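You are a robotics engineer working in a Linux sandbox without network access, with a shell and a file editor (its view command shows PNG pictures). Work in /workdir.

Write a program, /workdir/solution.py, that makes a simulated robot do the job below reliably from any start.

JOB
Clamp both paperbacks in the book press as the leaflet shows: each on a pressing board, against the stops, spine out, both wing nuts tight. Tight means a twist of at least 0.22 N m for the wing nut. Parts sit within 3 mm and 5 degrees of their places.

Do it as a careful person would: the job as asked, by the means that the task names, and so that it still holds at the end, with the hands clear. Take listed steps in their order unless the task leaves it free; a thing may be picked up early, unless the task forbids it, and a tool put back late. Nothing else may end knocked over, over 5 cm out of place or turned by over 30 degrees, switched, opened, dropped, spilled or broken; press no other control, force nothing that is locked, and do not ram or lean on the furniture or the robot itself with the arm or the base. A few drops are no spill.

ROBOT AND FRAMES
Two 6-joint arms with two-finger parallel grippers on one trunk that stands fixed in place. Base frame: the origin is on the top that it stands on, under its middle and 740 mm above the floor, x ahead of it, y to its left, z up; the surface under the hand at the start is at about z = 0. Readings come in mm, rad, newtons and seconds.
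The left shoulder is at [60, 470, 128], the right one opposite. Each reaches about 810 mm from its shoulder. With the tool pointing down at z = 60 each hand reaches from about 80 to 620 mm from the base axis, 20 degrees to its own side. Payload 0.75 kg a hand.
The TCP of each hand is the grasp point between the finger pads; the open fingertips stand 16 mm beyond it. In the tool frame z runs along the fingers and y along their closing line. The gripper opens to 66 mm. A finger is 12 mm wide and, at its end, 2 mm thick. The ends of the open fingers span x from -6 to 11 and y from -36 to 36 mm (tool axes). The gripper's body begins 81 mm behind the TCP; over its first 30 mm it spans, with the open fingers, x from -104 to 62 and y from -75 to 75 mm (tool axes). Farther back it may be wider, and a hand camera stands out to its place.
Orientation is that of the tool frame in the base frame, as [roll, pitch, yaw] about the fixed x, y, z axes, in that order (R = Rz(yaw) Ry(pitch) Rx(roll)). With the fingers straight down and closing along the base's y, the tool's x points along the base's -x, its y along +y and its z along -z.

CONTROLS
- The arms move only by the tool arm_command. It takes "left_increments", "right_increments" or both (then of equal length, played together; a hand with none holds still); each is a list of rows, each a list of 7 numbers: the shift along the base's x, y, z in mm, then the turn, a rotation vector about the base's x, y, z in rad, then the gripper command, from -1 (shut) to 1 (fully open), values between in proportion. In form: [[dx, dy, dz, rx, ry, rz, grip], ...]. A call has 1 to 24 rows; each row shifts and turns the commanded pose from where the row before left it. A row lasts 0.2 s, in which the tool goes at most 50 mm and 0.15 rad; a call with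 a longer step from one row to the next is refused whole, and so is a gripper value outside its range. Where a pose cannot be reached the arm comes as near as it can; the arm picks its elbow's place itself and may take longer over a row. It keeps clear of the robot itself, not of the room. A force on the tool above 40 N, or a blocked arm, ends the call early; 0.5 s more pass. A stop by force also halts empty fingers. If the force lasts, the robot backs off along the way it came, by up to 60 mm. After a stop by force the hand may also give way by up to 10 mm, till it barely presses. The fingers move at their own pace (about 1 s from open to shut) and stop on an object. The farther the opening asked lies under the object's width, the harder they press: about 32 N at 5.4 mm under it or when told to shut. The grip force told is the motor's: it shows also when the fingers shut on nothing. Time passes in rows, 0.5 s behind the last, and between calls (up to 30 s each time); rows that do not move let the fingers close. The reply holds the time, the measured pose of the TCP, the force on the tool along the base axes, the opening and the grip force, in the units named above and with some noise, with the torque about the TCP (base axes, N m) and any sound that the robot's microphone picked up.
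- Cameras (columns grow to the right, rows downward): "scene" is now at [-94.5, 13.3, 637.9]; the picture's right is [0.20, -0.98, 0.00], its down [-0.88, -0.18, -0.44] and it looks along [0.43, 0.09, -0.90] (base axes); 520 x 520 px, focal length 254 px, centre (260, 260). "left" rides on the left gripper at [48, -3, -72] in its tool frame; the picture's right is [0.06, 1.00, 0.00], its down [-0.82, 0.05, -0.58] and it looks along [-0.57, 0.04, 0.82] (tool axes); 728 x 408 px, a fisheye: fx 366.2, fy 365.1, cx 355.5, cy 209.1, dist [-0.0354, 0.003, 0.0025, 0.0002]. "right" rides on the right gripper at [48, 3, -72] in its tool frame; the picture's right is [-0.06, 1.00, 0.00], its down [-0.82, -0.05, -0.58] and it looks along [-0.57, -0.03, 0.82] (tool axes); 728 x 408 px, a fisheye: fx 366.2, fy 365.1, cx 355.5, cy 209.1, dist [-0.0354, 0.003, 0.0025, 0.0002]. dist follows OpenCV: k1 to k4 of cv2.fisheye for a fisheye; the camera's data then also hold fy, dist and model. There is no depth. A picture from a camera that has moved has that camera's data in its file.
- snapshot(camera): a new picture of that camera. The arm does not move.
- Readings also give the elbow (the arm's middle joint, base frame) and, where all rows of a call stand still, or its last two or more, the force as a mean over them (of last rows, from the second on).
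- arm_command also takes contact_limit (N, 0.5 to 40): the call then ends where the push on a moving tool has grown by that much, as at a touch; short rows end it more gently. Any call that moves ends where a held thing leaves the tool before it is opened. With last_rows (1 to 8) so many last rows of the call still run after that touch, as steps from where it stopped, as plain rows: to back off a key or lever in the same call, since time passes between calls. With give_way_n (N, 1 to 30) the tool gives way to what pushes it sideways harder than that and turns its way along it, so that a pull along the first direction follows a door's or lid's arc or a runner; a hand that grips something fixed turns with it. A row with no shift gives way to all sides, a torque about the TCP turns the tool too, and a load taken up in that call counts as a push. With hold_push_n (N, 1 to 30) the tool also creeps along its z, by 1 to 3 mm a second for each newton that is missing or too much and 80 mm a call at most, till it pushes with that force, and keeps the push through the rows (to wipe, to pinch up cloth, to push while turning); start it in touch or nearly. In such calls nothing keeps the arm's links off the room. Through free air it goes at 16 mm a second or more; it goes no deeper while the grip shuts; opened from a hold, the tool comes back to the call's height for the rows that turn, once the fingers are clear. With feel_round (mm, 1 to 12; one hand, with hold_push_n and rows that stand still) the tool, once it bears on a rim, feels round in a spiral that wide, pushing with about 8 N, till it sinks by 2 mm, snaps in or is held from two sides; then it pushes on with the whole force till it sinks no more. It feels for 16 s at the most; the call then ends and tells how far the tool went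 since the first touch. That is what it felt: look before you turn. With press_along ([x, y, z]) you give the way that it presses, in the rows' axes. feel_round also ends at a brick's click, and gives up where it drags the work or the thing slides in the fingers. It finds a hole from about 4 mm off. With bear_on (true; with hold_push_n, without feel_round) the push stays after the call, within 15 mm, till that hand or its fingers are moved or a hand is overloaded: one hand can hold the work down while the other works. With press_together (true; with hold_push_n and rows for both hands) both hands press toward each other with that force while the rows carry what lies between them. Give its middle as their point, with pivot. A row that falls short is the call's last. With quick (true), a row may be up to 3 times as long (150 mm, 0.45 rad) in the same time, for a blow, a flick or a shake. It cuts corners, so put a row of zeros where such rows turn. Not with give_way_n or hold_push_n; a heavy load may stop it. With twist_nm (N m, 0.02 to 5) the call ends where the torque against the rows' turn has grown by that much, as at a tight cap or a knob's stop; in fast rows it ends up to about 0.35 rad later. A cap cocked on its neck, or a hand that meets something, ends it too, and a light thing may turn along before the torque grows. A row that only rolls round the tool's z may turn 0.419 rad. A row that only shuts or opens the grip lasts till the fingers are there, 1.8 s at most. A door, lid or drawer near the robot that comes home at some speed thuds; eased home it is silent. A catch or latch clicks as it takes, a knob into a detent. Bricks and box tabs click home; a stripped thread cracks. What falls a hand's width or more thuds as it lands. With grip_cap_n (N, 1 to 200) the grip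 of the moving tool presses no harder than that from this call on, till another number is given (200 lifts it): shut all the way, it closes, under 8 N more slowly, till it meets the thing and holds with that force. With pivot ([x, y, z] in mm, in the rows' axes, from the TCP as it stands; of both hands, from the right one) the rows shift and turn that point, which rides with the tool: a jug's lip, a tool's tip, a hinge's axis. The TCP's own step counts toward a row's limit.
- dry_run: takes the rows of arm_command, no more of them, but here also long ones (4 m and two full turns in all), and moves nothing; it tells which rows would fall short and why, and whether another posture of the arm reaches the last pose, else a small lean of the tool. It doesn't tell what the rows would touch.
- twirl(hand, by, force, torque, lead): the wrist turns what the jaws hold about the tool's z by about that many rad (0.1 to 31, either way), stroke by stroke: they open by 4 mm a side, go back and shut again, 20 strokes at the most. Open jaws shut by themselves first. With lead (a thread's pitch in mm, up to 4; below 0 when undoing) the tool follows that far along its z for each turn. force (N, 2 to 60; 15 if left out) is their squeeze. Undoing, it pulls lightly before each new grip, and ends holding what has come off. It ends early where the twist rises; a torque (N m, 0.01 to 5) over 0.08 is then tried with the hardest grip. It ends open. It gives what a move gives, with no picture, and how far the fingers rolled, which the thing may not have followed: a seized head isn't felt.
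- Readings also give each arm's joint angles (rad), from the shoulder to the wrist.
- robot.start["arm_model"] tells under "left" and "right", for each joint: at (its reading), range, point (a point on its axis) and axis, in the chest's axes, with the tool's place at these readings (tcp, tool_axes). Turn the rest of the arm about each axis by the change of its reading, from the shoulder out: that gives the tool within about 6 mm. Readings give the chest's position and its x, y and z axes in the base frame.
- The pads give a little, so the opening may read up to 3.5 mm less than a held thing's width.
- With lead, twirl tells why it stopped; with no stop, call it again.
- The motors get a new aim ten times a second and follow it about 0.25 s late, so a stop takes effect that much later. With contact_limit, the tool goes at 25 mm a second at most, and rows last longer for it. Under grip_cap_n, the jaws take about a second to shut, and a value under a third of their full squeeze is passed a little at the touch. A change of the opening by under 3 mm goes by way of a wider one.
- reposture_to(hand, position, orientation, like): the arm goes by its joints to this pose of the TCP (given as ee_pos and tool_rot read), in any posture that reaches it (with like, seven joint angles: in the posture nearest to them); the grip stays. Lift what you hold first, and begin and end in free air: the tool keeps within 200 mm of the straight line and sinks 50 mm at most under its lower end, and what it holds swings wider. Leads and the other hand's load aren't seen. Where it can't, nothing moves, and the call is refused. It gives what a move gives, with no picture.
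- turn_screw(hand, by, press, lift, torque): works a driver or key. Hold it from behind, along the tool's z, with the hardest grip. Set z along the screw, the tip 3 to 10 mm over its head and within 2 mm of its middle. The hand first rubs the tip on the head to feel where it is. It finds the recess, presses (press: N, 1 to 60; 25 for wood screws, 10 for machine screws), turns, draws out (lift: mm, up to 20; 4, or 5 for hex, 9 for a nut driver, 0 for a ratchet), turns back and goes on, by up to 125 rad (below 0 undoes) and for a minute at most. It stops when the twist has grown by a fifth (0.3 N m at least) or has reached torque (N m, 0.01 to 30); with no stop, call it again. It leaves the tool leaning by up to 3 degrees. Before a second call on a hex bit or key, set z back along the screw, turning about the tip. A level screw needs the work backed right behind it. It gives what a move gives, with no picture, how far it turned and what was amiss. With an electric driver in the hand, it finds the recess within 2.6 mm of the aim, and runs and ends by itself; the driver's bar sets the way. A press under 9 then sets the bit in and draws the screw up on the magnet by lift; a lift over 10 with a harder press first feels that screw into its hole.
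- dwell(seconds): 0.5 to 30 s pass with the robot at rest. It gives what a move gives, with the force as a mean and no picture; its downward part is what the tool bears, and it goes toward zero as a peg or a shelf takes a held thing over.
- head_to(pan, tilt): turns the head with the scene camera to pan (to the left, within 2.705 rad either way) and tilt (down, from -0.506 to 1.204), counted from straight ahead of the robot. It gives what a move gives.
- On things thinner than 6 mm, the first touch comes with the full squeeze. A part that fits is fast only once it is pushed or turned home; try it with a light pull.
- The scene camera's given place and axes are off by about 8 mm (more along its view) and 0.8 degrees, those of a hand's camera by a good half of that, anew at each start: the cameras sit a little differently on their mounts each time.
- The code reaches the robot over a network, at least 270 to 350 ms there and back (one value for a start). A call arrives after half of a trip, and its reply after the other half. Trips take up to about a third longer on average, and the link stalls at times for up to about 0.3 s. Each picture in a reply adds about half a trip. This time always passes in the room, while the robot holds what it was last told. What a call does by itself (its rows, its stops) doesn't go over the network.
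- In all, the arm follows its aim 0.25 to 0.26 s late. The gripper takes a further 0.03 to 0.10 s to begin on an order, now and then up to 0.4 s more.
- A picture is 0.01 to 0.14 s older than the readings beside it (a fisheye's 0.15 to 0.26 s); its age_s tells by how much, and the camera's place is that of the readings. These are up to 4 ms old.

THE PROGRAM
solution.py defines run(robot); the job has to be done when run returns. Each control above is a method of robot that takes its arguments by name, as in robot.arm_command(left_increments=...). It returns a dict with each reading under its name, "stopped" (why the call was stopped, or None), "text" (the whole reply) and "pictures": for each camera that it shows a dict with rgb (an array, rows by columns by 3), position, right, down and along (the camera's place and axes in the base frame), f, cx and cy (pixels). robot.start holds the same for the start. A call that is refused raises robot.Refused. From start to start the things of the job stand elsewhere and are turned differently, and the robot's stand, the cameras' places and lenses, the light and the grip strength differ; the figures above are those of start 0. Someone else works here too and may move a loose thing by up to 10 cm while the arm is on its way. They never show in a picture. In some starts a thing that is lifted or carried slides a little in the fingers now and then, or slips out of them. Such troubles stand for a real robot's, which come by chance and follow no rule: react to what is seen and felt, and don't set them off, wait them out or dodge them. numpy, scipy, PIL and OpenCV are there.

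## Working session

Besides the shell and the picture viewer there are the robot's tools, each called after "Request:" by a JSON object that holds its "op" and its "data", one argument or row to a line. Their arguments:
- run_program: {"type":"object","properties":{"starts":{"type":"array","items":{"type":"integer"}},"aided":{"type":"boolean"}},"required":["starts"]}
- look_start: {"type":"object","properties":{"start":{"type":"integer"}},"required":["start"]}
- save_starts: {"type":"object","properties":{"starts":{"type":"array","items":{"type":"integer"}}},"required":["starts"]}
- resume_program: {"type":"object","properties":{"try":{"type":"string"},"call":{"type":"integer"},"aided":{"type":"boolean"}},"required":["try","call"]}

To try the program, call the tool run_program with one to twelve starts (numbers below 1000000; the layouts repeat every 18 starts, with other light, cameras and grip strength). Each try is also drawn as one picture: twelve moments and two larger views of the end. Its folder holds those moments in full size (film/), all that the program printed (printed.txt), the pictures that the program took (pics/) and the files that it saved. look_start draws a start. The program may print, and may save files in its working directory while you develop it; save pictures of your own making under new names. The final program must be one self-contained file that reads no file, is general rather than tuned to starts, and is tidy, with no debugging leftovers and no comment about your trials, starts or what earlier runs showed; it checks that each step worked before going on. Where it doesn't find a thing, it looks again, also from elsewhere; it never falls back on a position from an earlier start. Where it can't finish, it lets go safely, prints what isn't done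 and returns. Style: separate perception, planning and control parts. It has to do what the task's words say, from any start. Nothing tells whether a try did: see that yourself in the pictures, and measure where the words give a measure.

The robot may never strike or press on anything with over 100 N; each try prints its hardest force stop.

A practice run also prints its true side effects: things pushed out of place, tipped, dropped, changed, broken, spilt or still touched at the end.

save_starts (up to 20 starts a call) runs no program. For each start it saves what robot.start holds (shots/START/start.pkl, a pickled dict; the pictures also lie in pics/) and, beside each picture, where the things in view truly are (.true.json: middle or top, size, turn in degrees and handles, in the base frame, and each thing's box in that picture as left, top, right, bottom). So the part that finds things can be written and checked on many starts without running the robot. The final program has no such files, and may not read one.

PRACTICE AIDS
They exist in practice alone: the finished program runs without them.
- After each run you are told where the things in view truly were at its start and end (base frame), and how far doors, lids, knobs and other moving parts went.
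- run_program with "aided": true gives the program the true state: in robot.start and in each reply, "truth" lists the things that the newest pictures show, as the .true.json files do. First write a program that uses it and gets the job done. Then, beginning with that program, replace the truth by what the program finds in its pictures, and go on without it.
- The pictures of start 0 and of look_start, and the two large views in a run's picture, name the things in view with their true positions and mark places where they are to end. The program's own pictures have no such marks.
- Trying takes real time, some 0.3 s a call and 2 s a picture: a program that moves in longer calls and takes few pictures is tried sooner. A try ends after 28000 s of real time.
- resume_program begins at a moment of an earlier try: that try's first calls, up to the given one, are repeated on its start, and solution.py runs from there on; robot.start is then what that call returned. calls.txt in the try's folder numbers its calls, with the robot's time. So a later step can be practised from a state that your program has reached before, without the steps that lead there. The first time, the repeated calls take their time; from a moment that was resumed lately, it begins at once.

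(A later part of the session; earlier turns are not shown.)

```bash
cd /workdir; cat src/a_geom.py src/b_parts.py
```

```text
import collections
import contextlib
import functools
import itertools

import cv2
import numpy as np
from scipy.spatial.transform import Rotation

DEG = np.pi / 180
X, Y, Z = np.eye(3)
HANDS = ("left", "right")


class Trouble(Exception):
    """A step didn't work out."""


def require(condition, complaint):
    if not condition:
        raise Trouble(complaint)


# ============================================================================
# Geometry: poses are 4 x 4 matrices, lengths mm, angles rad
# ============================================================================

def shift(*vector):
    pose = np.eye(4)
    pose[:3, 3] = vector[0] if len(vector) == 1 else vector
    return pose


def turn(rotation_vector, about=(0, 0, 0)):
    pose = np.eye(4)
    pose[:3, :3] = cv2.Rodrigues(np.array(rotation_vector, float))[0]
    pose[:3, 3] = about - pose[:3, :3] @ about
    return pose


def from_axes(x, y, z, origin):
    pose = np.eye(4)
    pose[:3] = np.column_stack([x, y, z, origin])
    return pose


def inverse(pose):
    result = np.eye(4)
    result[:3, :3] = pose[:3, :3].T
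    result[:3, 3] = -pose[:3, :3].T @ pose[:3, 3]
    return result


def carry(pose, points):
    return np.asarray(points, float) @ pose[:3, :3].T + pose[:3, 3]


def rotation_of(pose):
    return Rotation.from_matrix(pose[:3, :3]).as_rotvec()


def from_twist(twist):
    return shift(twist[:3]) @ turn(twist[3:])


def to_twist(pose):
    return np.concatenate([pose[:3, 3], rotation_of(pose)])


def adjoint(pose):
    """Matrix that takes a twist from a pose's own frame to its parent's."""
    result = np.zeros((6, 6))
    result[:3, :3] = result[3:, 3:] = pose[:3, :3]
    result[:3, 3:] = np.cross(pose[:3, 3], pose[:3, :3].T).T
    return result


def spread(mm, degrees, frame=None):
    """Covariance of a twist with these deviations along and about a frame's axes."""
    sigma = np.concatenate([np.broadcast_to(mm, 3), np.broadcast_to(degrees, 3) * DEG])
    root = np.diag(sigma) if frame is None else adjoint(frame) * sigma
    return root @ root.T


def unit(vectors):
    vectors = np.asarray(vectors, float)
    return vectors / np.maximum(np.linalg.norm(vectors, axis=-1, keepdims=True), 1e-9)


def wrap(angle, period=2 * np.pi):
    return (angle + period / 2) % period - period / 2


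def yaw_of(pose):
    return np.arctan2(pose[1, 0], pose[0, 0])


def flat(x, y, z, yaw):
    return shift(x, y, z) @ turn(yaw * Z)


def levelled(pose, height=None):
    return flat(pose[0, 3], pose[1, 3], pose[2, 3] if height is None else height, yaw_of(pose))


def angle_between(a, b):
    return np.arccos(np.clip(unit(a) @ unit(b), -1, 1))


def blend(a, b, share):
    """The pose that share of the straight way from a to b."""
    pose = turn(share * rotation_of(b @ inverse(a))) @ a
    pose[:3, 3] = (1 - share) * a[:3, 3] + share * b[:3, 3]
    return pose


def separation(a, b):
    """Distance and angle between two poses."""
    return np.linalg.norm(a[:3, 3] - b[:3, 3]), np.linalg.norm(rotation_of(a @ inverse(b)))


def unlikeness(a, b):
    return np.dot((1, 60), separation(a, b))


def pointing(origin, closing, along):
    """The tool pose whose fingers point along one direction and close along another."""
    return from_axes(np.cross(closing, along), closing, along, origin)


# ============================================================================
# The things of the job and the robot's hand, each in its own frame
# ============================================================================

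class Shape:
    """Edge samples to match with pictures, and boxes that stand for the solid.

    A row of edges holds a point, the tangent, the normals of the two faces, whether
    the edge shows only as an outline, and whether it borders the shape's colour.
    Of a glossy shape only the outline is sure to show.
    """

    def __init__(self, colour=None, step=5.0, glossy=False):
        self.colour, self.step, self.glossy = colour, step, glossy
        self.edges, self.boxes = np.zeros((0, 14)), np.zeros((0, 2, 3))

    def line(self, a, b, one, other, smooth=False, tinted=True):
        a, b = np.array(a, float), np.array(b, float)
        count = max(1, round(np.linalg.norm(b - a) / self.step))
        points = a + np.outer((np.arange(count) + 0.5) / count, b - a)
        rest = np.tile([*unit(b - a), *one, *other, smooth, tinted], (count, 1))
        self.edges = np.vstack([self.edges, np.hstack([points, rest])])

    def border(self, a, b, face, outward, tinted=True):
        """An edge that is an outline from wherever the face is seen."""
        self.line(a, b, face, 0.1 * np.asarray(outward) - face, tinted=tinted)

    def prism(self, outline, low, high, frame=np.eye(4), tinted=True, foot=True):
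        up = frame[:3, 2]
        bottom, top = (carry(frame, [(x, y, z) for x, y in outline]) for z in (low, high))
        sides = np.cross(unit(top - np.roll(top, 1, axis=0)), up)
        for i in range(len(outline)):
            self.line(top[i - 1], top[i], up, sides[i], tinted=tinted)
            if foot:
                self.line(bottom[i - 1], bottom[i], -up, sides[i], tinted=tinted)
            corner = np.cross(sides[i - 1], sides[i]) @ up
            if corner > 0:
                self.line(bottom[i - 1], top[i - 1], sides[i - 1], sides[i], corner < 0.55, tinted)

    def solid(self, one, other):
        self.boxes = np.vstack([self.boxes, [np.sort([one, other], axis=0)]])

    def block(self, one, other, **options):
        (x0, y0, z0), (x1, y1, z1) = np.sort([one, other], axis=0)
        self.prism([(x0, y0), (x1, y0), (x1, y1), (x0, y1)], z0, z1, **options)
        self.solid(one, other)

    def rod(self, x, y, radius, low, high, **options):
        self.prism(circle(x, y, radius), low, high, **options)
        for a, b in ((0.92, 0.38), (0.38, 0.92), (0.7, 0.7)):
            self.solid((x - a * radius, y - b * radius, low), (x + a * radius, y + b * radius, high))

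    def hole(self, x, y, radius, height, facing=Z):
        rim = circle(x, y, radius)
        for i in range(len(rim)):
            self.line((*rim[i - 1], height), (*rim[i], height), facing, facing, tinted=False)

    def hull(self):
        """Points along the edges of the boxes."""
        points = []
        for low, high in self.boxes:
            ticks = [np.linspace(a, b, int((b - a) / 14) + 2) for a, b in zip(low, high)]
            grid = np.array(list(itertools.product(*ticks)))
            points.append(grid[(np.isclose(grid, low) | np.isclose(grid, high)).sum(1) >= 2])
        return np.vstack(points)

    def bounds(self):
        return np.array([self.boxes[:, 0].min(0), self.boxes[:, 1].max(0)])


def circle(x, y, radius, count=20):
    angles = np.arange(count) * 2 * np.pi / count
    return np.column_stack([x + radius * 1.008 * np.cos(angles), y + radius * 1.008 * np.sin(angles)])


def rounded(corners, radii):
    """The outline through right-angled corners, each rounded off."""
    corners, outline = np.array(corners, float), []
    for i, (corner, radius) in enumerate(zip(corners, radii)):
        back, ahead = unit(corners[i - 1] - corner), unit(corners[(i + 1) % len(corners)] - corner)
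        outline += [corner + radius * (back * (1 - np.sin(t)) + ahead * (1 - np.cos(t)))
                    for t in np.linspace(0, np.pi / 2, 4)]
    return outline


STUD_X, STUD_TOP, THREAD_END, STOP_Y, BED = 90.0, 134.0, 102.0, 47.0, 50.0
BOARD_THICK, PLATEN_THICK, BOOK_LENGTH, BOOK_WIDTH = 9.0, 16.0, 148.0, 105.0
BOOK_THICK = {"green": 20.0, "pink": 17.0}
COVER_ART = {"green": ["orange"], "pink": ["teal", "slate"]}
HANDLE_TOP, NUT_SPAN, PITCH, THREAD_START = 42.0, 43.0, 1.25, 128.0
FINGERTIP = 16.0


def press_shape():
    """The origin is on the table between the studs; y points to the stops."""
    shape = Shape("blue")
    shape.block((-120.2, -44, 23.7), (120.2, 62, BED - 1.7))
    for side in (-1, 1):
        shape.block((side * 86.5, -70, 0), (side * 115, 70, 23.7), tinted=False)
        shape.rod(side * STUD_X, 0, 3.9, BED, STUD_TOP - 1, tinted=False, foot=False)
        shape.hole(side * STUD_X, 0, 3, STUD_TOP)
        shape.rod(side * 45, STOP_Y + 5, 4.8, BED, 111, foot=False)
    return shape


def eared_shape(colour, thickness):
    """A plate with an ear at each end and a hole in each ear; the origin is under its middle."""
    shape = Shape(colour)
    half = [(76, -44), (76, -20), (116, -20), (116, 20), (76, 20), (76, 44)]
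    shape.prism(rounded(half + [(-x, -y) for x, y in half], (4, 3, 8, 8, 3, 4) * 2), 0, thickness)
    shape.solid((-75, -43, 0), (75, 43, thickness))
    shape.solid((-114, -19, 0), (114, 19, thickness))
    for side in (-1, 1):
        shape.hole(side * STUD_X, 0, 4.7, thickness)
        shape.hole(side * STUD_X, 0, 4.7, 0, -Z)
    return shape


def platen_shape():
    shape = eared_shape("blue", PLATEN_THICK)
    shape.block((-54.5, -9.7, PLATEN_THICK), (54.5, 9.7, HANDLE_TOP), foot=False, tinted=False)
    return shape


def book_shape(colour):
    """The origin is in the middle; the spine faces -y and the front cover +z."""
    shape = Shape(colour)
    half = np.array([BOOK_LENGTH, BOOK_WIDTH, BOOK_THICK[colour]]) / 2
    shape.block(-half, half)
    return shape


def cover_shape(colour):
    """The cover that lies on top, in its book's frame."""
    shape = Shape((colour, *COVER_ART[colour]))
    shape.boxes = book_shape(colour).boxes
    corners = shape.boxes[0, 1] * [(-1, -1, 1), (1, -1, 1), (1, 1, 1), (-1, 1, 1)]
    for a, b in zip(corners, np.roll(corners, -1, axis=0)):
        shape.border(a, b, Z, unit(np.cross(b - a, Z)))
    return shape


def nut_shape():
    """The origin is under the hub; the wings stand along x."""
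    shape = Shape("brass", 1.8, glossy=True)
    shape.rod(0, 0, 7.95, 0, 11.6)
    shape.hole(0, 0, 4.25, 11.6)
    shape.hole(0, 0, 4.25, 0, -Z)
    wing = [(7.8, 2.9), (16.1, 6.0), (21.5, 14.3), (21.5, 21.2), (18.3, 24), (13.3, 24), (7.8, 11.7)]
    for side in (-1, 1):
        shape.prism(wing, -2, 2, from_axes(side * X, Z, -side * Y, 0 * Z))
        shape.solid((side * 12.5, -2, 13), (side * 21, 2, 22))
        shape.solid((side * 7, -2, 6), (side * 16, 2, 13))
    return shape


RACK_SLOTS = {"green": (-85, 55), "pink": (-29.5, 55)}


def rack_shape():
    """The parts holder: a plate with ribs on either side of each book, and two rails."""
    shape = Shape("wood")
    shape.prism([(-120, -140), (120, -140), (120, 140), (-120, 140)], 0, 8)
    shape.solid((-120, -140, 0), (120, 140, 5))
    for (colour, (x, y)), side in itertools.product(RACK_SLOTS.items(), (-1, 1)):
        middle = x + side * (BOOK_THICK[colour] / 2 + 4)
        shape.block((middle - 2.5, y - 60, 8), (middle + 2.5, y + 60, 30), tinted=False, foot=False)
    for side in (-1, 1):
        shape.block((side * 45.5, -127, 8), (side * 54.5, -49, 22), tinted=False, foot=False)
    return shape


def leaflet_shape():
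    """A sheet that leans back on its stand and faces -y."""
    shape = Shape()
    for low in range(0, 265, 38):
        shape.solid((-210, low / 2 - 100, low), (210, 96, low + 38))
    return shape


def leaflet_marks(across, up):
    """Points on the leaflet that lie so far from the middle of each of its nine drawings."""
    cells = [(x + across, y + up, 0) for x in (-135, 0, 135) for y in (46, 129, 212)]
    return carry(shift(0, -96, 0) @ turn(63 * DEG * X), cells)


MOUNTS = {"left": from_twist([47.3, -2.8, -71.1, -0.4901, -0.4617, 1.4598]),
          "right": from_twist([47.6, 2.9, -72.1, -0.4691, -0.4980, 1.5748])}
FINGER = np.array([(7.29, 0.53, 16.0), (-2.61, 0.53, 16.0), (-24.26, 6.29, -46.2), (7.29, 2.91, 16.0),
                   (15.72, 21.12, -26.2), (17.6, 25.4, -37.2), (25, 26.4, -45.2), (27, 26.4, -56), (22, 6.3, -60),
                   (-30, 7, -70), (-24, 27, -60)])
FINGER_ENDS, FINGER_TAPERS = FINGER[[1, 0]] * (1, 0, 1), (19 * DEG, 11 * DEG)


def on_finger(points, gap, side):
    return (np.asarray(points) + gap / 2 * Y) * (X + side * Y + Z)


def fingers_shape(gap):
    """The outline of the fingers as the hand's own camera sees it, in the tool frame."""
    shape = Shape("finger", 2.0)
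    for side in (-1, 1):
        corners = on_finger(FINGER, gap, side)
        for a, b, outward in ((0, 1, Z), (1, 2, -side * Y), (0, 3, Z), (3, 4, side * Y), (4, 5, side * Y)):
            shape.border(corners[a], corners[b], unit(MOUNTS["left"][:3, 3] - corners[a]), outward)
        window = on_finger([(7.76, 6.88, -39.2), (9.15, 6.88, -44.4), (19.14, 6.88, -54.7)], gap, side)
        for a, b in zip(window, window[1:]):
            shape.border(a, b, unit(MOUNTS["left"][:3, 3] - a), Z, tinted=False)
    return shape


@functools.cache
def hand_shape(gap):
    """The room that a hand takes, in the tool frame."""
    shape = Shape()
    steps = (16, 10, 2, -8, -20, -36, -81)
    for side, (front, back) in itertools.product((-1, 1), zip(steps, steps[1:])):
        depth = min(FINGERTIP - back, 60)
        shape.solid(*on_finger([(-3 - 0.35 * depth, 0, back), (7.5 + 0.2 * depth, 3 + 0.44 * depth, front)], gap, side))
    shape.solid((-40, -75, -125), (40, 75, -81))
    shape.solid((-104, -30, -150), (62, 30, -81))
    shape.solid((34, -22, -81), (62, 22, -62))
    shape.solid((-36, -36, -235), (36, 36, -111))
    return shape


@functools.cache
def limb_shape(length, half_width=36.0):
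    shape = Shape()
    shape.solid((4 - half_width, -half_width, -30), (half_width - 4, half_width, length + 20))
    return shape


def body_shape(shoulders):
    """The camera's mast and the feet of the arms, in the base frame."""
    shape = Shape()
    shape.solid((-46, -46, 0), (46, 46, 45))
    shape.solid((-40, -24, 45), (24, 24, 720))
    for x, y, z in shoulders:
        shape.rod(x, y, 100, 0, z + 20)
    return shape
```

```bash
cd /workdir; cat src/c_vision.py
```

```text
# ============================================================================
# Perception: matching shapes with pictures
# ============================================================================

# A colour runs from pale to deep in log(red / green) and log(blue / green), against the table's,
# within a width; then come the middle and the width of its log(brightness).
COLOURS = {
    "blue": ((-0.20, 0.28), (-0.60, 0.55), 0.08, -0.7, 1.6),
    "green": ((-0.28, -0.27), (-0.42, -0.45), 0.13, -0.7, 1.6),
    "pink": ((0.24, 0.07), (0.42, 0.12), 0.075, -0.5, 1.6),
    "orange": ((0.60, -0.15), (0.78, -0.28), 0.08, -0.9, 1.2),
    "teal": ((-0.42, 0.05), (-0.58, 0.06), 0.06, -0.4, 1.2),
    "slate": ((0.01, 0.01), (0.02, 0.04), 0.06, -1.0, 0.3),
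    "board": ((0.21, -0.34), (0.30, -0.50), 0.08, -0.1, 0.6),
    "wood": ((0.22, -0.19), (0.28, -0.26), 0.07, -0.9, 0.7),
    "brass": ((0.22, -0.9), (0.50, -1.9), 0.2, -0.9, 1.8),
    "finger": ((0.0, 0.0), (0.0, 0.1), 0.3, -2.2, 0.9),
    "table": ((0.01, -0.01), (-0.02, 0.04), 0.06, -0.1, 0.38),
}


def log_colours(rgb):
    red, green, blue = np.moveaxis(np.log(cv2.GaussianBlur(np.float32(rgb), (0, 0), 0.6) + 4), 2, 0)
    return np.dstack([red - green, blue - green, green])


def table_colour(rgb):
    """The commonest bright and nearly grey colour."""
    colours = log_colours(rgb)[::3, ::3].reshape(-1, 3)
    colours = colours[np.abs(colours[:, :2]).max(1) < 0.25]
    return np.median(colours[colours[:, 2] >= np.percentile(colours[:, 2], 75)], axis=0)


class Picture:
    """A camera picture with its lens."""

    def __init__(self, data, white):
        self.data, self.image = data, np.float32(data["rgb"])
        self.colours = log_colours(data["rgb"]) - white
        self.focal = np.array([data["f"], data.get("fy", data["f"])])
        self.centre = np.array([data["cx"], data["cy"]])
        rows, columns = np.indices(self.image.shape[:2])
        self.clear = np.float32(np.hypot(columns - self.centre[0], rows - self.centre[1]) < 375)
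        self.clear[:4] = self.clear[-4:] = self.clear[:, :4] = self.clear[:, -4:] = 0
        self.memory = {}

    @property
    def given_pose(self):
        u, _, vt = np.linalg.svd(np.column_stack([self.data[axis] for axis in ("right", "down", "along")]))
        return from_axes(*(u @ vt).T, self.data["position"])

    def stretch(self, angle):
        return np.polyval([*self.data["dist"][::-1], 1], angle ** 2)

    def project(self, points):
        if "dist" in self.data:
            off = np.hypot(points[..., 0], points[..., 1]) + 1e-9
            angle = np.minimum(np.arctan2(off, points[..., 2]), 1.7)
            scale = angle * self.stretch(angle) / off
        else:
            scale = 1 / np.maximum(points[..., 2], 1)
        return points[..., :2] * scale[..., None] * self.focal + self.centre

    def ray(self, pixel):
        plane = (pixel - self.centre) / self.focal
        off = np.linalg.norm(plane)
        angle = np.arctan(off)
        for _ in range(8 if "dist" in self.data else 0):
            angle = off / self.stretch(angle)
        return np.append(np.sin(angle) * unit(plane), np.cos(angle))

    @staticmethod
    def sample(image, pixels):
        layout = pixels.shape[:-1] + image.shape[2:]
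        if not pixels.size:
            return np.zeros(layout)
        return cv2.remap(image, np.float32(pixels).reshape(len(pixels), -1, 2), None, cv2.INTER_LINEAR).reshape(layout)

    def cover(self, points):
        """Leaves out what lies behind the convex body with these corners."""
        pairs = np.array(list(itertools.combinations(points, 2)))
        between = np.linspace(pairs[:, 0], pairs[:, 1], 5).reshape(-1, 3)
        outline = cv2.convexHull(np.int32(np.round(self.project(between))))
        cv2.fillConvexPoly(self.clear, outline, 0)
        cv2.polylines(self.clear, [outline], True, 0, 9)

    def tint(self, colour):
        """How well each pixel has this colour, or one of these, from 0 to 1."""
        if isinstance(colour, tuple):
            return np.max([self.tint(one) for one in colour], axis=0)
        if colour not in self.memory:
            pale, deep, width, brightness, latitude = COLOURS[colour]
            off, run = self.colours[..., :2] - pale, np.subtract(deep, pale)
            off -= np.clip(off @ run / (run @ run), 0, 1)[..., None] * run
            distance = (off ** 2).sum(2) / width ** 2 + ((self.colours[..., 2] - brightness) / latitude) ** 2
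            self.memory[colour] = np.float32(1 / (1 + (distance / 1.6) ** 3))
        return self.memory[colour]

    def slopes(self, colour, blur):
        """The colour's gradient at a scale, 1 on a clean border, and whether the pixel counts."""
        if (colour, blur) not in self.memory:
            weight, smooth = (cv2.GaussianBlur(layer, (0, 0), blur) for layer in (self.clear, self.tint(colour) * self.clear))
            down, across = np.gradient(smooth / np.maximum(weight, 0.02))
            layers = np.dstack([2.5 * blur * across, 2.5 * blur * down, np.ones_like(down)])
            self.memory[colour, blur] = np.float32(layers * self.clear[..., None])
        return self.memory[colour, blur]


def screened(points, eye, boxes, slack):
    """Which points lie behind one of the boxes, as seen from the eye."""
    way = eye - points
    way = np.where(np.abs(way) < 1e-9, 1e-9, way)[:, None]
    a, b = (boxes[:, 0] + slack - points[:, None]) / way, (boxes[:, 1] - slack - points[:, None]) / way
    enter, leave = np.minimum(a, b).max(2), np.maximum(a, b).min(2)
    return ((enter < leave) & (leave > 0) & (enter < 1)).any(1)


class Sighting:
    """The edges that a shape shows at a pose in the camera's frame, and how they move with it."""

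    def __init__(self, picture, shape, pose, screens=(), outline_only=False):
        self.picture, self.shape, self.pose = picture, shape, pose
        eye, edges = inverse(pose)[:3, 3], shape.edges
        view = unit(eye - edges[:, :3])
        one, other = (edges[:, 6:9] * view).sum(1), (edges[:, 9:12] * view).sum(1)
        outline = one * other < 0
        keep = np.where(edges[:, 12] > 0, outline, np.maximum(one, other) > 0.05)
        outline &= edges[:, 13] > 0
        keep &= outline | (not outline_only)
        keep[keep] = ~screened(edges[keep, :3], eye, shape.boxes, 0.4)
        for screen, place in screens:
            there = inverse(place)
            keep[keep] = ~screened(carry(there @ pose, edges[keep, :3]), there[:3, 3], screen.boxes, 0.2)
        edges, self.outline = edges[keep], outline[keep]
        nudges = [shift(0, 0, 0)] + [from_twist(step) for step in np.diag([1e-2] * 3 + [1e-4] * 3)]
        self.pixels, *moved = picture.project(np.array([carry(pose @ nudge, edges[:, :3]) for nudge in nudges]))
        self.motion = np.stack(moved - self.pixels, axis=2) / ([1e-2] * 3 + [1e-4] * 3)
        self.along = unit((self.motion[..., :3] * edges[:, None, 3:6]).sum(2))
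        outward = (self.motion[..., :3] * (edges[:, None, 6:9] + edges[:, None, 9:12])).sum(2)
        self.normals = self.along[:, ::-1] * (1, -1)
        self.normals *= np.where((self.normals * outward).sum(1) < 0, -1, 1)[:, None]
        self.rates = (self.motion * self.normals[..., None]).sum(1)
        self.clear = picture.sample(picture.clear, self.pixels) > 0.9

    def span(self, root):
        """By how many pixels the edges move under twists with this root of their covariance."""
        return np.sqrt(((self.rates @ root) ** 2).sum(1).mean())

    def contrast(self, twists, blur):
        """For each twist, the evidence that the colour ends at the outline."""
        chosen = np.flatnonzero(self.outline)[::self.outline.sum() // 110 + 1]
        moves = (np.float32(twists) @ np.float32(self.motion[chosen].reshape(-1, 6).T)).reshape(len(twists), -1, 2)
        slopes = self.picture.sample(self.picture.slopes(self.shape.colour, blur), moves + np.float32(self.pixels[chosen]))
        weights = np.column_stack([-self.normals[chosen], np.full(len(chosen), -0.1)])
        return slopes.reshape(len(twists), -1) @ np.float32(weights.ravel()) / max(len(chosen), 1)

    def steepness(self, places):
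        """How fast the picture changes across each edge sample, at places half a pixel apart."""
        lines = self.pixels[:, None] + np.r_[places[0] - 0.5, places, places[-1] + 0.5][:, None] * self.normals[:, None]
        profile = sum(self.picture.sample(self.picture.image, lines + side * self.along[:, None]) for side in (-1.5, 0, 1.5)) / 3
        return np.linalg.norm(profile[:, 2:] - profile[:, :-2], axis=2), self.picture.sample(self.picture.clear, lines[:, 1:-1]) > 0.9

    def offsets(self, reach):
        """For each edge sample, how far off the likeliest edge lies in the picture, and its strength."""
        places = np.arange(-2 * reach - 0.5, 2 * reach + 0.6, 0.5)
        steep, clear = self.steepness(places)
        before, here, after, places = steep[:, :-2], steep[:, 1:-1], steep[:, 2:], places[1:-1]
        peaks = (here >= before) & (here > after) & clear[:, 1:-1]
        merit = peaks * here / (here + 25) * np.exp(-0.5 * (places / reach) ** 2)
        best = np.arange(len(merit)), merit.argmax(1)
        bend = np.minimum(before[best] - 2 * here[best] + after[best], -1e-6)
        offsets = places[best[1]] + 0.5 * np.clip(0.5 * (before[best] - after[best]) / bend, -1, 1)
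        return offsets, np.clip((here[best] - 3) / 12, 0, 1) * (merit[best] > 0) * self.clear


def anneal(merit, span, count):
    """The best of random draws from a unit normal that close in till they move the picture by about a pixel."""
    generator, best, scale = np.random.default_rng(0), np.zeros((1, 6)), 1.0
    while True:
        draws = np.vstack([best, best[generator.integers(len(best), size=count)] + scale * generator.normal(size=(count, 6))])
        merits = merit(draws, span * scale) - 0.003 * (draws ** 2).sum(1)
        best = draws[np.argsort(-merits)[:max(4, count // 100)]]
        if span * scale < 2.5:
            return merits.max(), best[0]
        scale /= 2


def search(picture, shape, pose, covariance, screens=(), count=2400):
    """The pose within the covariance whose outline follows the shape's colour best."""
    sighting, root = Sighting(picture, shape, pose, screens, True), np.linalg.cholesky(covariance)
    if len(sighting.pixels) < 6:
        return -1.0, pose
    size = np.abs(np.linalg.det(np.cov(sighting.pixels.T))) ** 0.25

    def merit(draws, span):
        return sighting.contrast(draws @ root.T, 2 ** int(np.log2(np.clip(min(span, size) / 2.5, 1, 16))))

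    best, draw = anneal(merit, sighting.span(root), count)
    return best * min(len(sighting.pixels) / 60, 1), pose @ from_twist(root @ draw)


def align(picture, shape, pose, covariance, screens=()):
    """The pose a few pixels off at which the most edges of any colour lie under the shape's."""
    sighting, root = Sighting(picture, shape, pose, screens), np.linalg.cholesky(covariance)
    if sighting.clear.sum() < 6:
        return pose
    root = root * min(1, 6 / sighting.span(root))
    steep, clear = sighting.steepness(np.arange(-20, 20.1, 0.5))
    edges = np.float32(np.where(clear, steep / (steep + 10), 0.3)[sighting.clear])
    rates = np.float32(sighting.rates[sighting.clear] @ root)

    def merit(draws, span):
        columns = np.clip(np.float32(2 * draws) @ rates.T + 40.5, 0, 80).astype(int)
        return cv2.blur(edges, (2 * int(span / 2) + 1, 1))[np.arange(len(edges)), columns].mean(1)

    return pose @ from_twist(root @ anneal(merit, sighting.span(root), 1200)[1])


class Fit:
    """A shape's pose refined on the picture's edges, with what the picture says about it."""

    def __init__(self, picture, shape, pose, expected, covariance, screens=(), reaches=(4, 3, 2, 2, 1.5, 1.5, 1.2)):
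        stiffness = np.linalg.inv(covariance)
        for reach in reaches:
            sighting = Sighting(picture, shape, pose, screens)
            offsets, strength = sighting.offsets(reach)
            pull, step = stiffness @ to_twist(inverse(pose) @ expected), np.zeros(6)
            strength = strength * 2.5 * min(1, 80 / max(strength.sum(), 1))
            for _ in range(4):
                misses = offsets - sighting.rates @ step
                weights = strength / (1 + (2 * misses / reach) ** 2) ** 2
                self.information = sighting.rates.T @ (sighting.rates * weights[:, None])
                step = np.linalg.solve(self.information + stiffness, sighting.rates.T @ (weights * offsets) + pull)
            pose = pose @ from_twist(step)
        self.pose, self.gradient = pose, sighting.rates.T @ (weights * (offsets - sighting.rates @ step))
        self.surprise = to_twist(inverse(pose) @ expected) @ stiffness @ to_twist(inverse(pose) @ expected)
        self.count = int(sighting.clear.sum())
        border = sighting.outline & sighting.clear
        telling, hits = border if shape.glossy else sighting.clear, (np.abs(misses) < 1) & (strength > 0.2 * strength.max(initial=1e-6))
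        self.share, self.contrast = hits[telling].sum() / max(telling.sum(), 1), 0.0
        if shape.colour and border.any():
            inside, outside = (picture.sample(picture.tint(shape.colour), sighting.pixels[border] + side * sighting.normals[border])
                               for side in (-1.8, 1.8))
            self.contrast = float((inside - outside).mean())
        self.merit, self.support = self.share * self.contrast * min(self.count, 90), self.count * (self.share - 0.5)
        self.good = self.count >= 20 and self.share > 0.55 and self.contrast > (0.04 if self.support > 25 else 0.12)


def match(picture, shape, expected, covariance, screens=()):
    """Finds a shape about its expected pose in the camera's frame."""
    _, pose = search(picture, shape, expected, covariance, screens)
    _, pose = search(picture, shape, pose, covariance / 16, screens, 800)
    starts = [pose, align(picture, shape, pose, covariance, screens), align(picture, shape, expected, covariance, screens)]
    fits = [Fit(picture, shape, start, expected, covariance, screens) for start in starts]
    return max(fits, key=lambda fit: (fit.good, fit.support - fit.surprise))


def blobs(picture, camera, shape, height, most):
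    """Places at a height over the table where the picture has much of a shape's colour."""
    size = np.sort(np.ptp(shape.bounds, axis=0))[1] * picture.focal[0] / (camera[2, 3] * 1.3)
    density = cv2.GaussianBlur(picture.tint(shape.colour) * picture.clear, (0, 0), max(1.5, size / 3))
    window = np.ones((2 * int(size / 2) + 5,) * 2)
    peaks = np.argwhere((density == cv2.dilate(density, window)) & (density > 0.06))
    places = []
    for row, column in peaks[np.argsort(-density[tuple(peaks.T)])]:
        ray = camera[:3, :3] @ picture.ray(np.array([column, row]))
        place = camera[:3, 3] + ray * (height - camera[2, 3]) / min(ray[2], -1e-3)
        if -60 < place[0] < 760 and abs(place[1]) < 680 and np.hypot(*place[:2]) > 50:
            places.append(place)
    return places[:most]


def discover(picture, camera, shape, rests, screens=(), askew=1.0, most=8, sketch=None):
    """Fits of a shape that lies anywhere in view, about so many degrees off one of these resting poses, the best first.

    A sketch is a part of the shape that is easier to find by its colours.
    """
    middle, trials = shape.bounds.mean(0), []
    size = np.linalg.norm(np.ptp(shape.bounds, axis=0))
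    for rest in rests:
        centre = carry(rest, middle)
        doubt = spread((size / 10, size / 10, 3 + askew), (askew, askew, 7), inverse(rest) @ shift(centre))
        for place, yaw in itertools.product(blobs(picture, camera, shape, centre[2], most), np.arange(0, 360, 20) * DEG):
            pose = inverse(camera) @ shift(place) @ turn(yaw * Z) @ shift(-centre) @ rest
            trials.append((*search(picture, sketch or shape, pose, doubt, screens, 250), doubt))
    fits, tried = [], []
    for _, pose, doubt in sorted(trials, key=lambda trial: -trial[0]):
        gaps = [separation(pose, other) for other in tried]
        if len(tried) < 12 and all(distance > size / 8 or angle > 0.5 for distance, angle in gaps):
            tried.append(pose)
            if sketch:
                pose, doubt = match(picture, sketch, pose, doubt / 2, screens).pose, doubt / 8
            fits.append(match(picture, shape, pose, doubt / 2, screens))
    return sorted(fits, key=lambda fit: -fit.merit)


def discover_fallen(picture, camera, book, rests, screens, askew):
    """Clear fits of a book near one of these poses, the best first; where it lies rather flat, it is sought by its cover."""
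    fits = []
    for sketch in (None, book.cover):
        chosen = [rest for rest in rests if (rest[2, 2] > 0.5) == bool(sketch)]
        fits += discover(picture, camera, book.shape, chosen, screens, askew, 2, sketch)
    return sorted((fit for fit in fits if fit.support > 30), key=lambda fit: -fit.support * max(fit.contrast, 0) ** 0.5)


def title_first(picture, pose):
    """A book's pose in the camera's frame, turned over if the title on its spine isn't at the -x end."""
    spine = np.array([[(end * x, -BOOK_WIDTH / 2, z) for x in range(8, 53, 2) for z in (-2, 0, 2)] for end in (-1, 1)])
    busy = picture.sample(np.float32(picture.colours[..., 2]), picture.project(carry(pose, spine))).std(1)
    return pose if busy[0] > busy[1] else pose @ turn(np.pi * Y)


def spine_first(picture, book, pose):
    """Of the four poses in the camera's frame at which a book looks alike in outline, the one that its print agrees with."""
    _, y, z = book.shape.bounds[1]
    marks = [((55 * end, 20 * side, z * face), face * Z, end < 0 or (face < 0 and side > 0))
             for end, side, face in itertools.product((-1, 1), repeat=3)]
    marks += [((x, side * y, 0), side * Y, (side < 0) * (0.5 if x < 0 else 1)) for x in (-40, -20, 20, 40) for side in (-1, 1)]
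    points, normals, tints = (np.array(column, float) for column in zip(*marks))
    patches = points[:, None] + np.cross(normals[:, None], list(itertools.product((-4, 0, 4), repeat=3)))

    def misfit(pose):
        pixels = picture.project(carry(pose, patches))
        facing = np.clip((unit(inverse(pose)[:3, 3] - points) * normals).sum(1) - 0.1, 0, 0.3)
        seen = picture.sample(picture.tint(book.shape.colour), pixels).mean(1)
        return (facing * picture.sample(picture.clear, pixels).min(1)) @ (seen - tints) ** 2

    return min((pose @ turn(np.pi * axis) for axis in (0 * Z, X, Y, Z)), key=misfit)


def rack_under(green, pink):
    """The pose of the parts holder if the books at these poses stand in it, else None."""
    across = (pink - green)[:3, 3]
    normals = [np.sign(book[:3, 2] @ across) * book[:3, 2] for book in (green, pink)]
    if abs(np.linalg.norm(across) - 55) > 12 or max(angle_between(normal, across) for normal in normals) > 0.35:
        return None
    frame = flat(*(green + pink)[:2, 3] / 2, 0, np.arctan2(*np.sum(normals, axis=0)[1::-1]))
    return frame @ shift(*-np.mean(list(RACK_SLOTS.values()), axis=0), 0)


def find_leaflet(picture, camera):
    """The pose of a sheet with three rows of three dark drawings, or None."""
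    brightness = np.float32(picture.colours[..., 2])
    darkness = cv2.morphologyEx(brightness, cv2.MORPH_BLACKHAT, np.ones((25, 25)))
    ink = cv2.GaussianBlur(np.clip(darkness / 0.4, 0, 1), (0, 0), 1.5)
    places = np.array(list(itertools.product(range(300, 800, 8), range(-500, 500, 8), [0])))
    marks = np.vstack([leaflet_marks(0, 0), leaflet_marks(-52, -22), leaflet_marks(52, -22)])
    best, found = 0.62, None
    for yaw in np.arange(-150, -29, 5) * DEG:
        points = carry(inverse(camera), places[:, None] + carry(turn(yaw * Z), marks))
        seen = picture.sample(ink, picture.project(points))
        merit = seen[:, :9].mean(1) - seen[:, 9:].mean(1)
        if merit.max() > best:
            best, found = merit.max(), flat(*places[merit.argmax()], yaw)
    return found


def table_edge(picture, camera):
    """The x at which the bright table ends behind, beside the robot's trunk."""
    xs = np.arange(-230, -30)
    strips = np.array([np.outer(xs, X) + side * y * Y for side in (-1, 1) for y in range(150, 301, 30)])
    pixels = picture.project(carry(inverse(camera), strips))
    brightness, clear = (picture.sample(np.float32(layer), pixels) for layer in (picture.colours[..., 2], picture.clear))
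    steps = np.abs(((brightness[:, 6:] - brightness[:, :-6]) * clear[:, 6:] * clear[:, :-6]).mean(0))
    require(steps.max() > 0.08, "the table's edge isn't to be seen")
    return xs[3 + steps.argmax()]


def clutter_shape(picture, camera, bare, leaflet):
    """The wall, which meets the table in a dark line, and whatever stands before it beside the leaflet, in the base frame."""
    shape, depths = Shape(), np.arange(520, 801, 10)
    strips = [y for y in range(-690, 700, 30) if leaflet is None or abs(y - leaflet[1, 3]) > 280]
    points = np.array([np.outer(depths, X) + y * Y for y in strips])
    lines = cv2.morphologyEx(np.float32(picture.colours[..., 2]), cv2.MORPH_BLACKHAT, np.ones((9, 1)))
    darkness = (bare(points) * picture.sample(lines, picture.project(carry(inverse(camera), points)))).sum(0)
    wall = depths[(darkness * (depths > 660)).argmax()] - 20
    shape.solid((wall, -700, 0), (wall + 40, 700, 500))
    for y, free in zip(strips, bare(points) & (depths < wall)):
        shape.solid((depths[free].max(initial=510) + 5, y - 15, 0), (wall + 40, y + 15, 105))
    return shape
```

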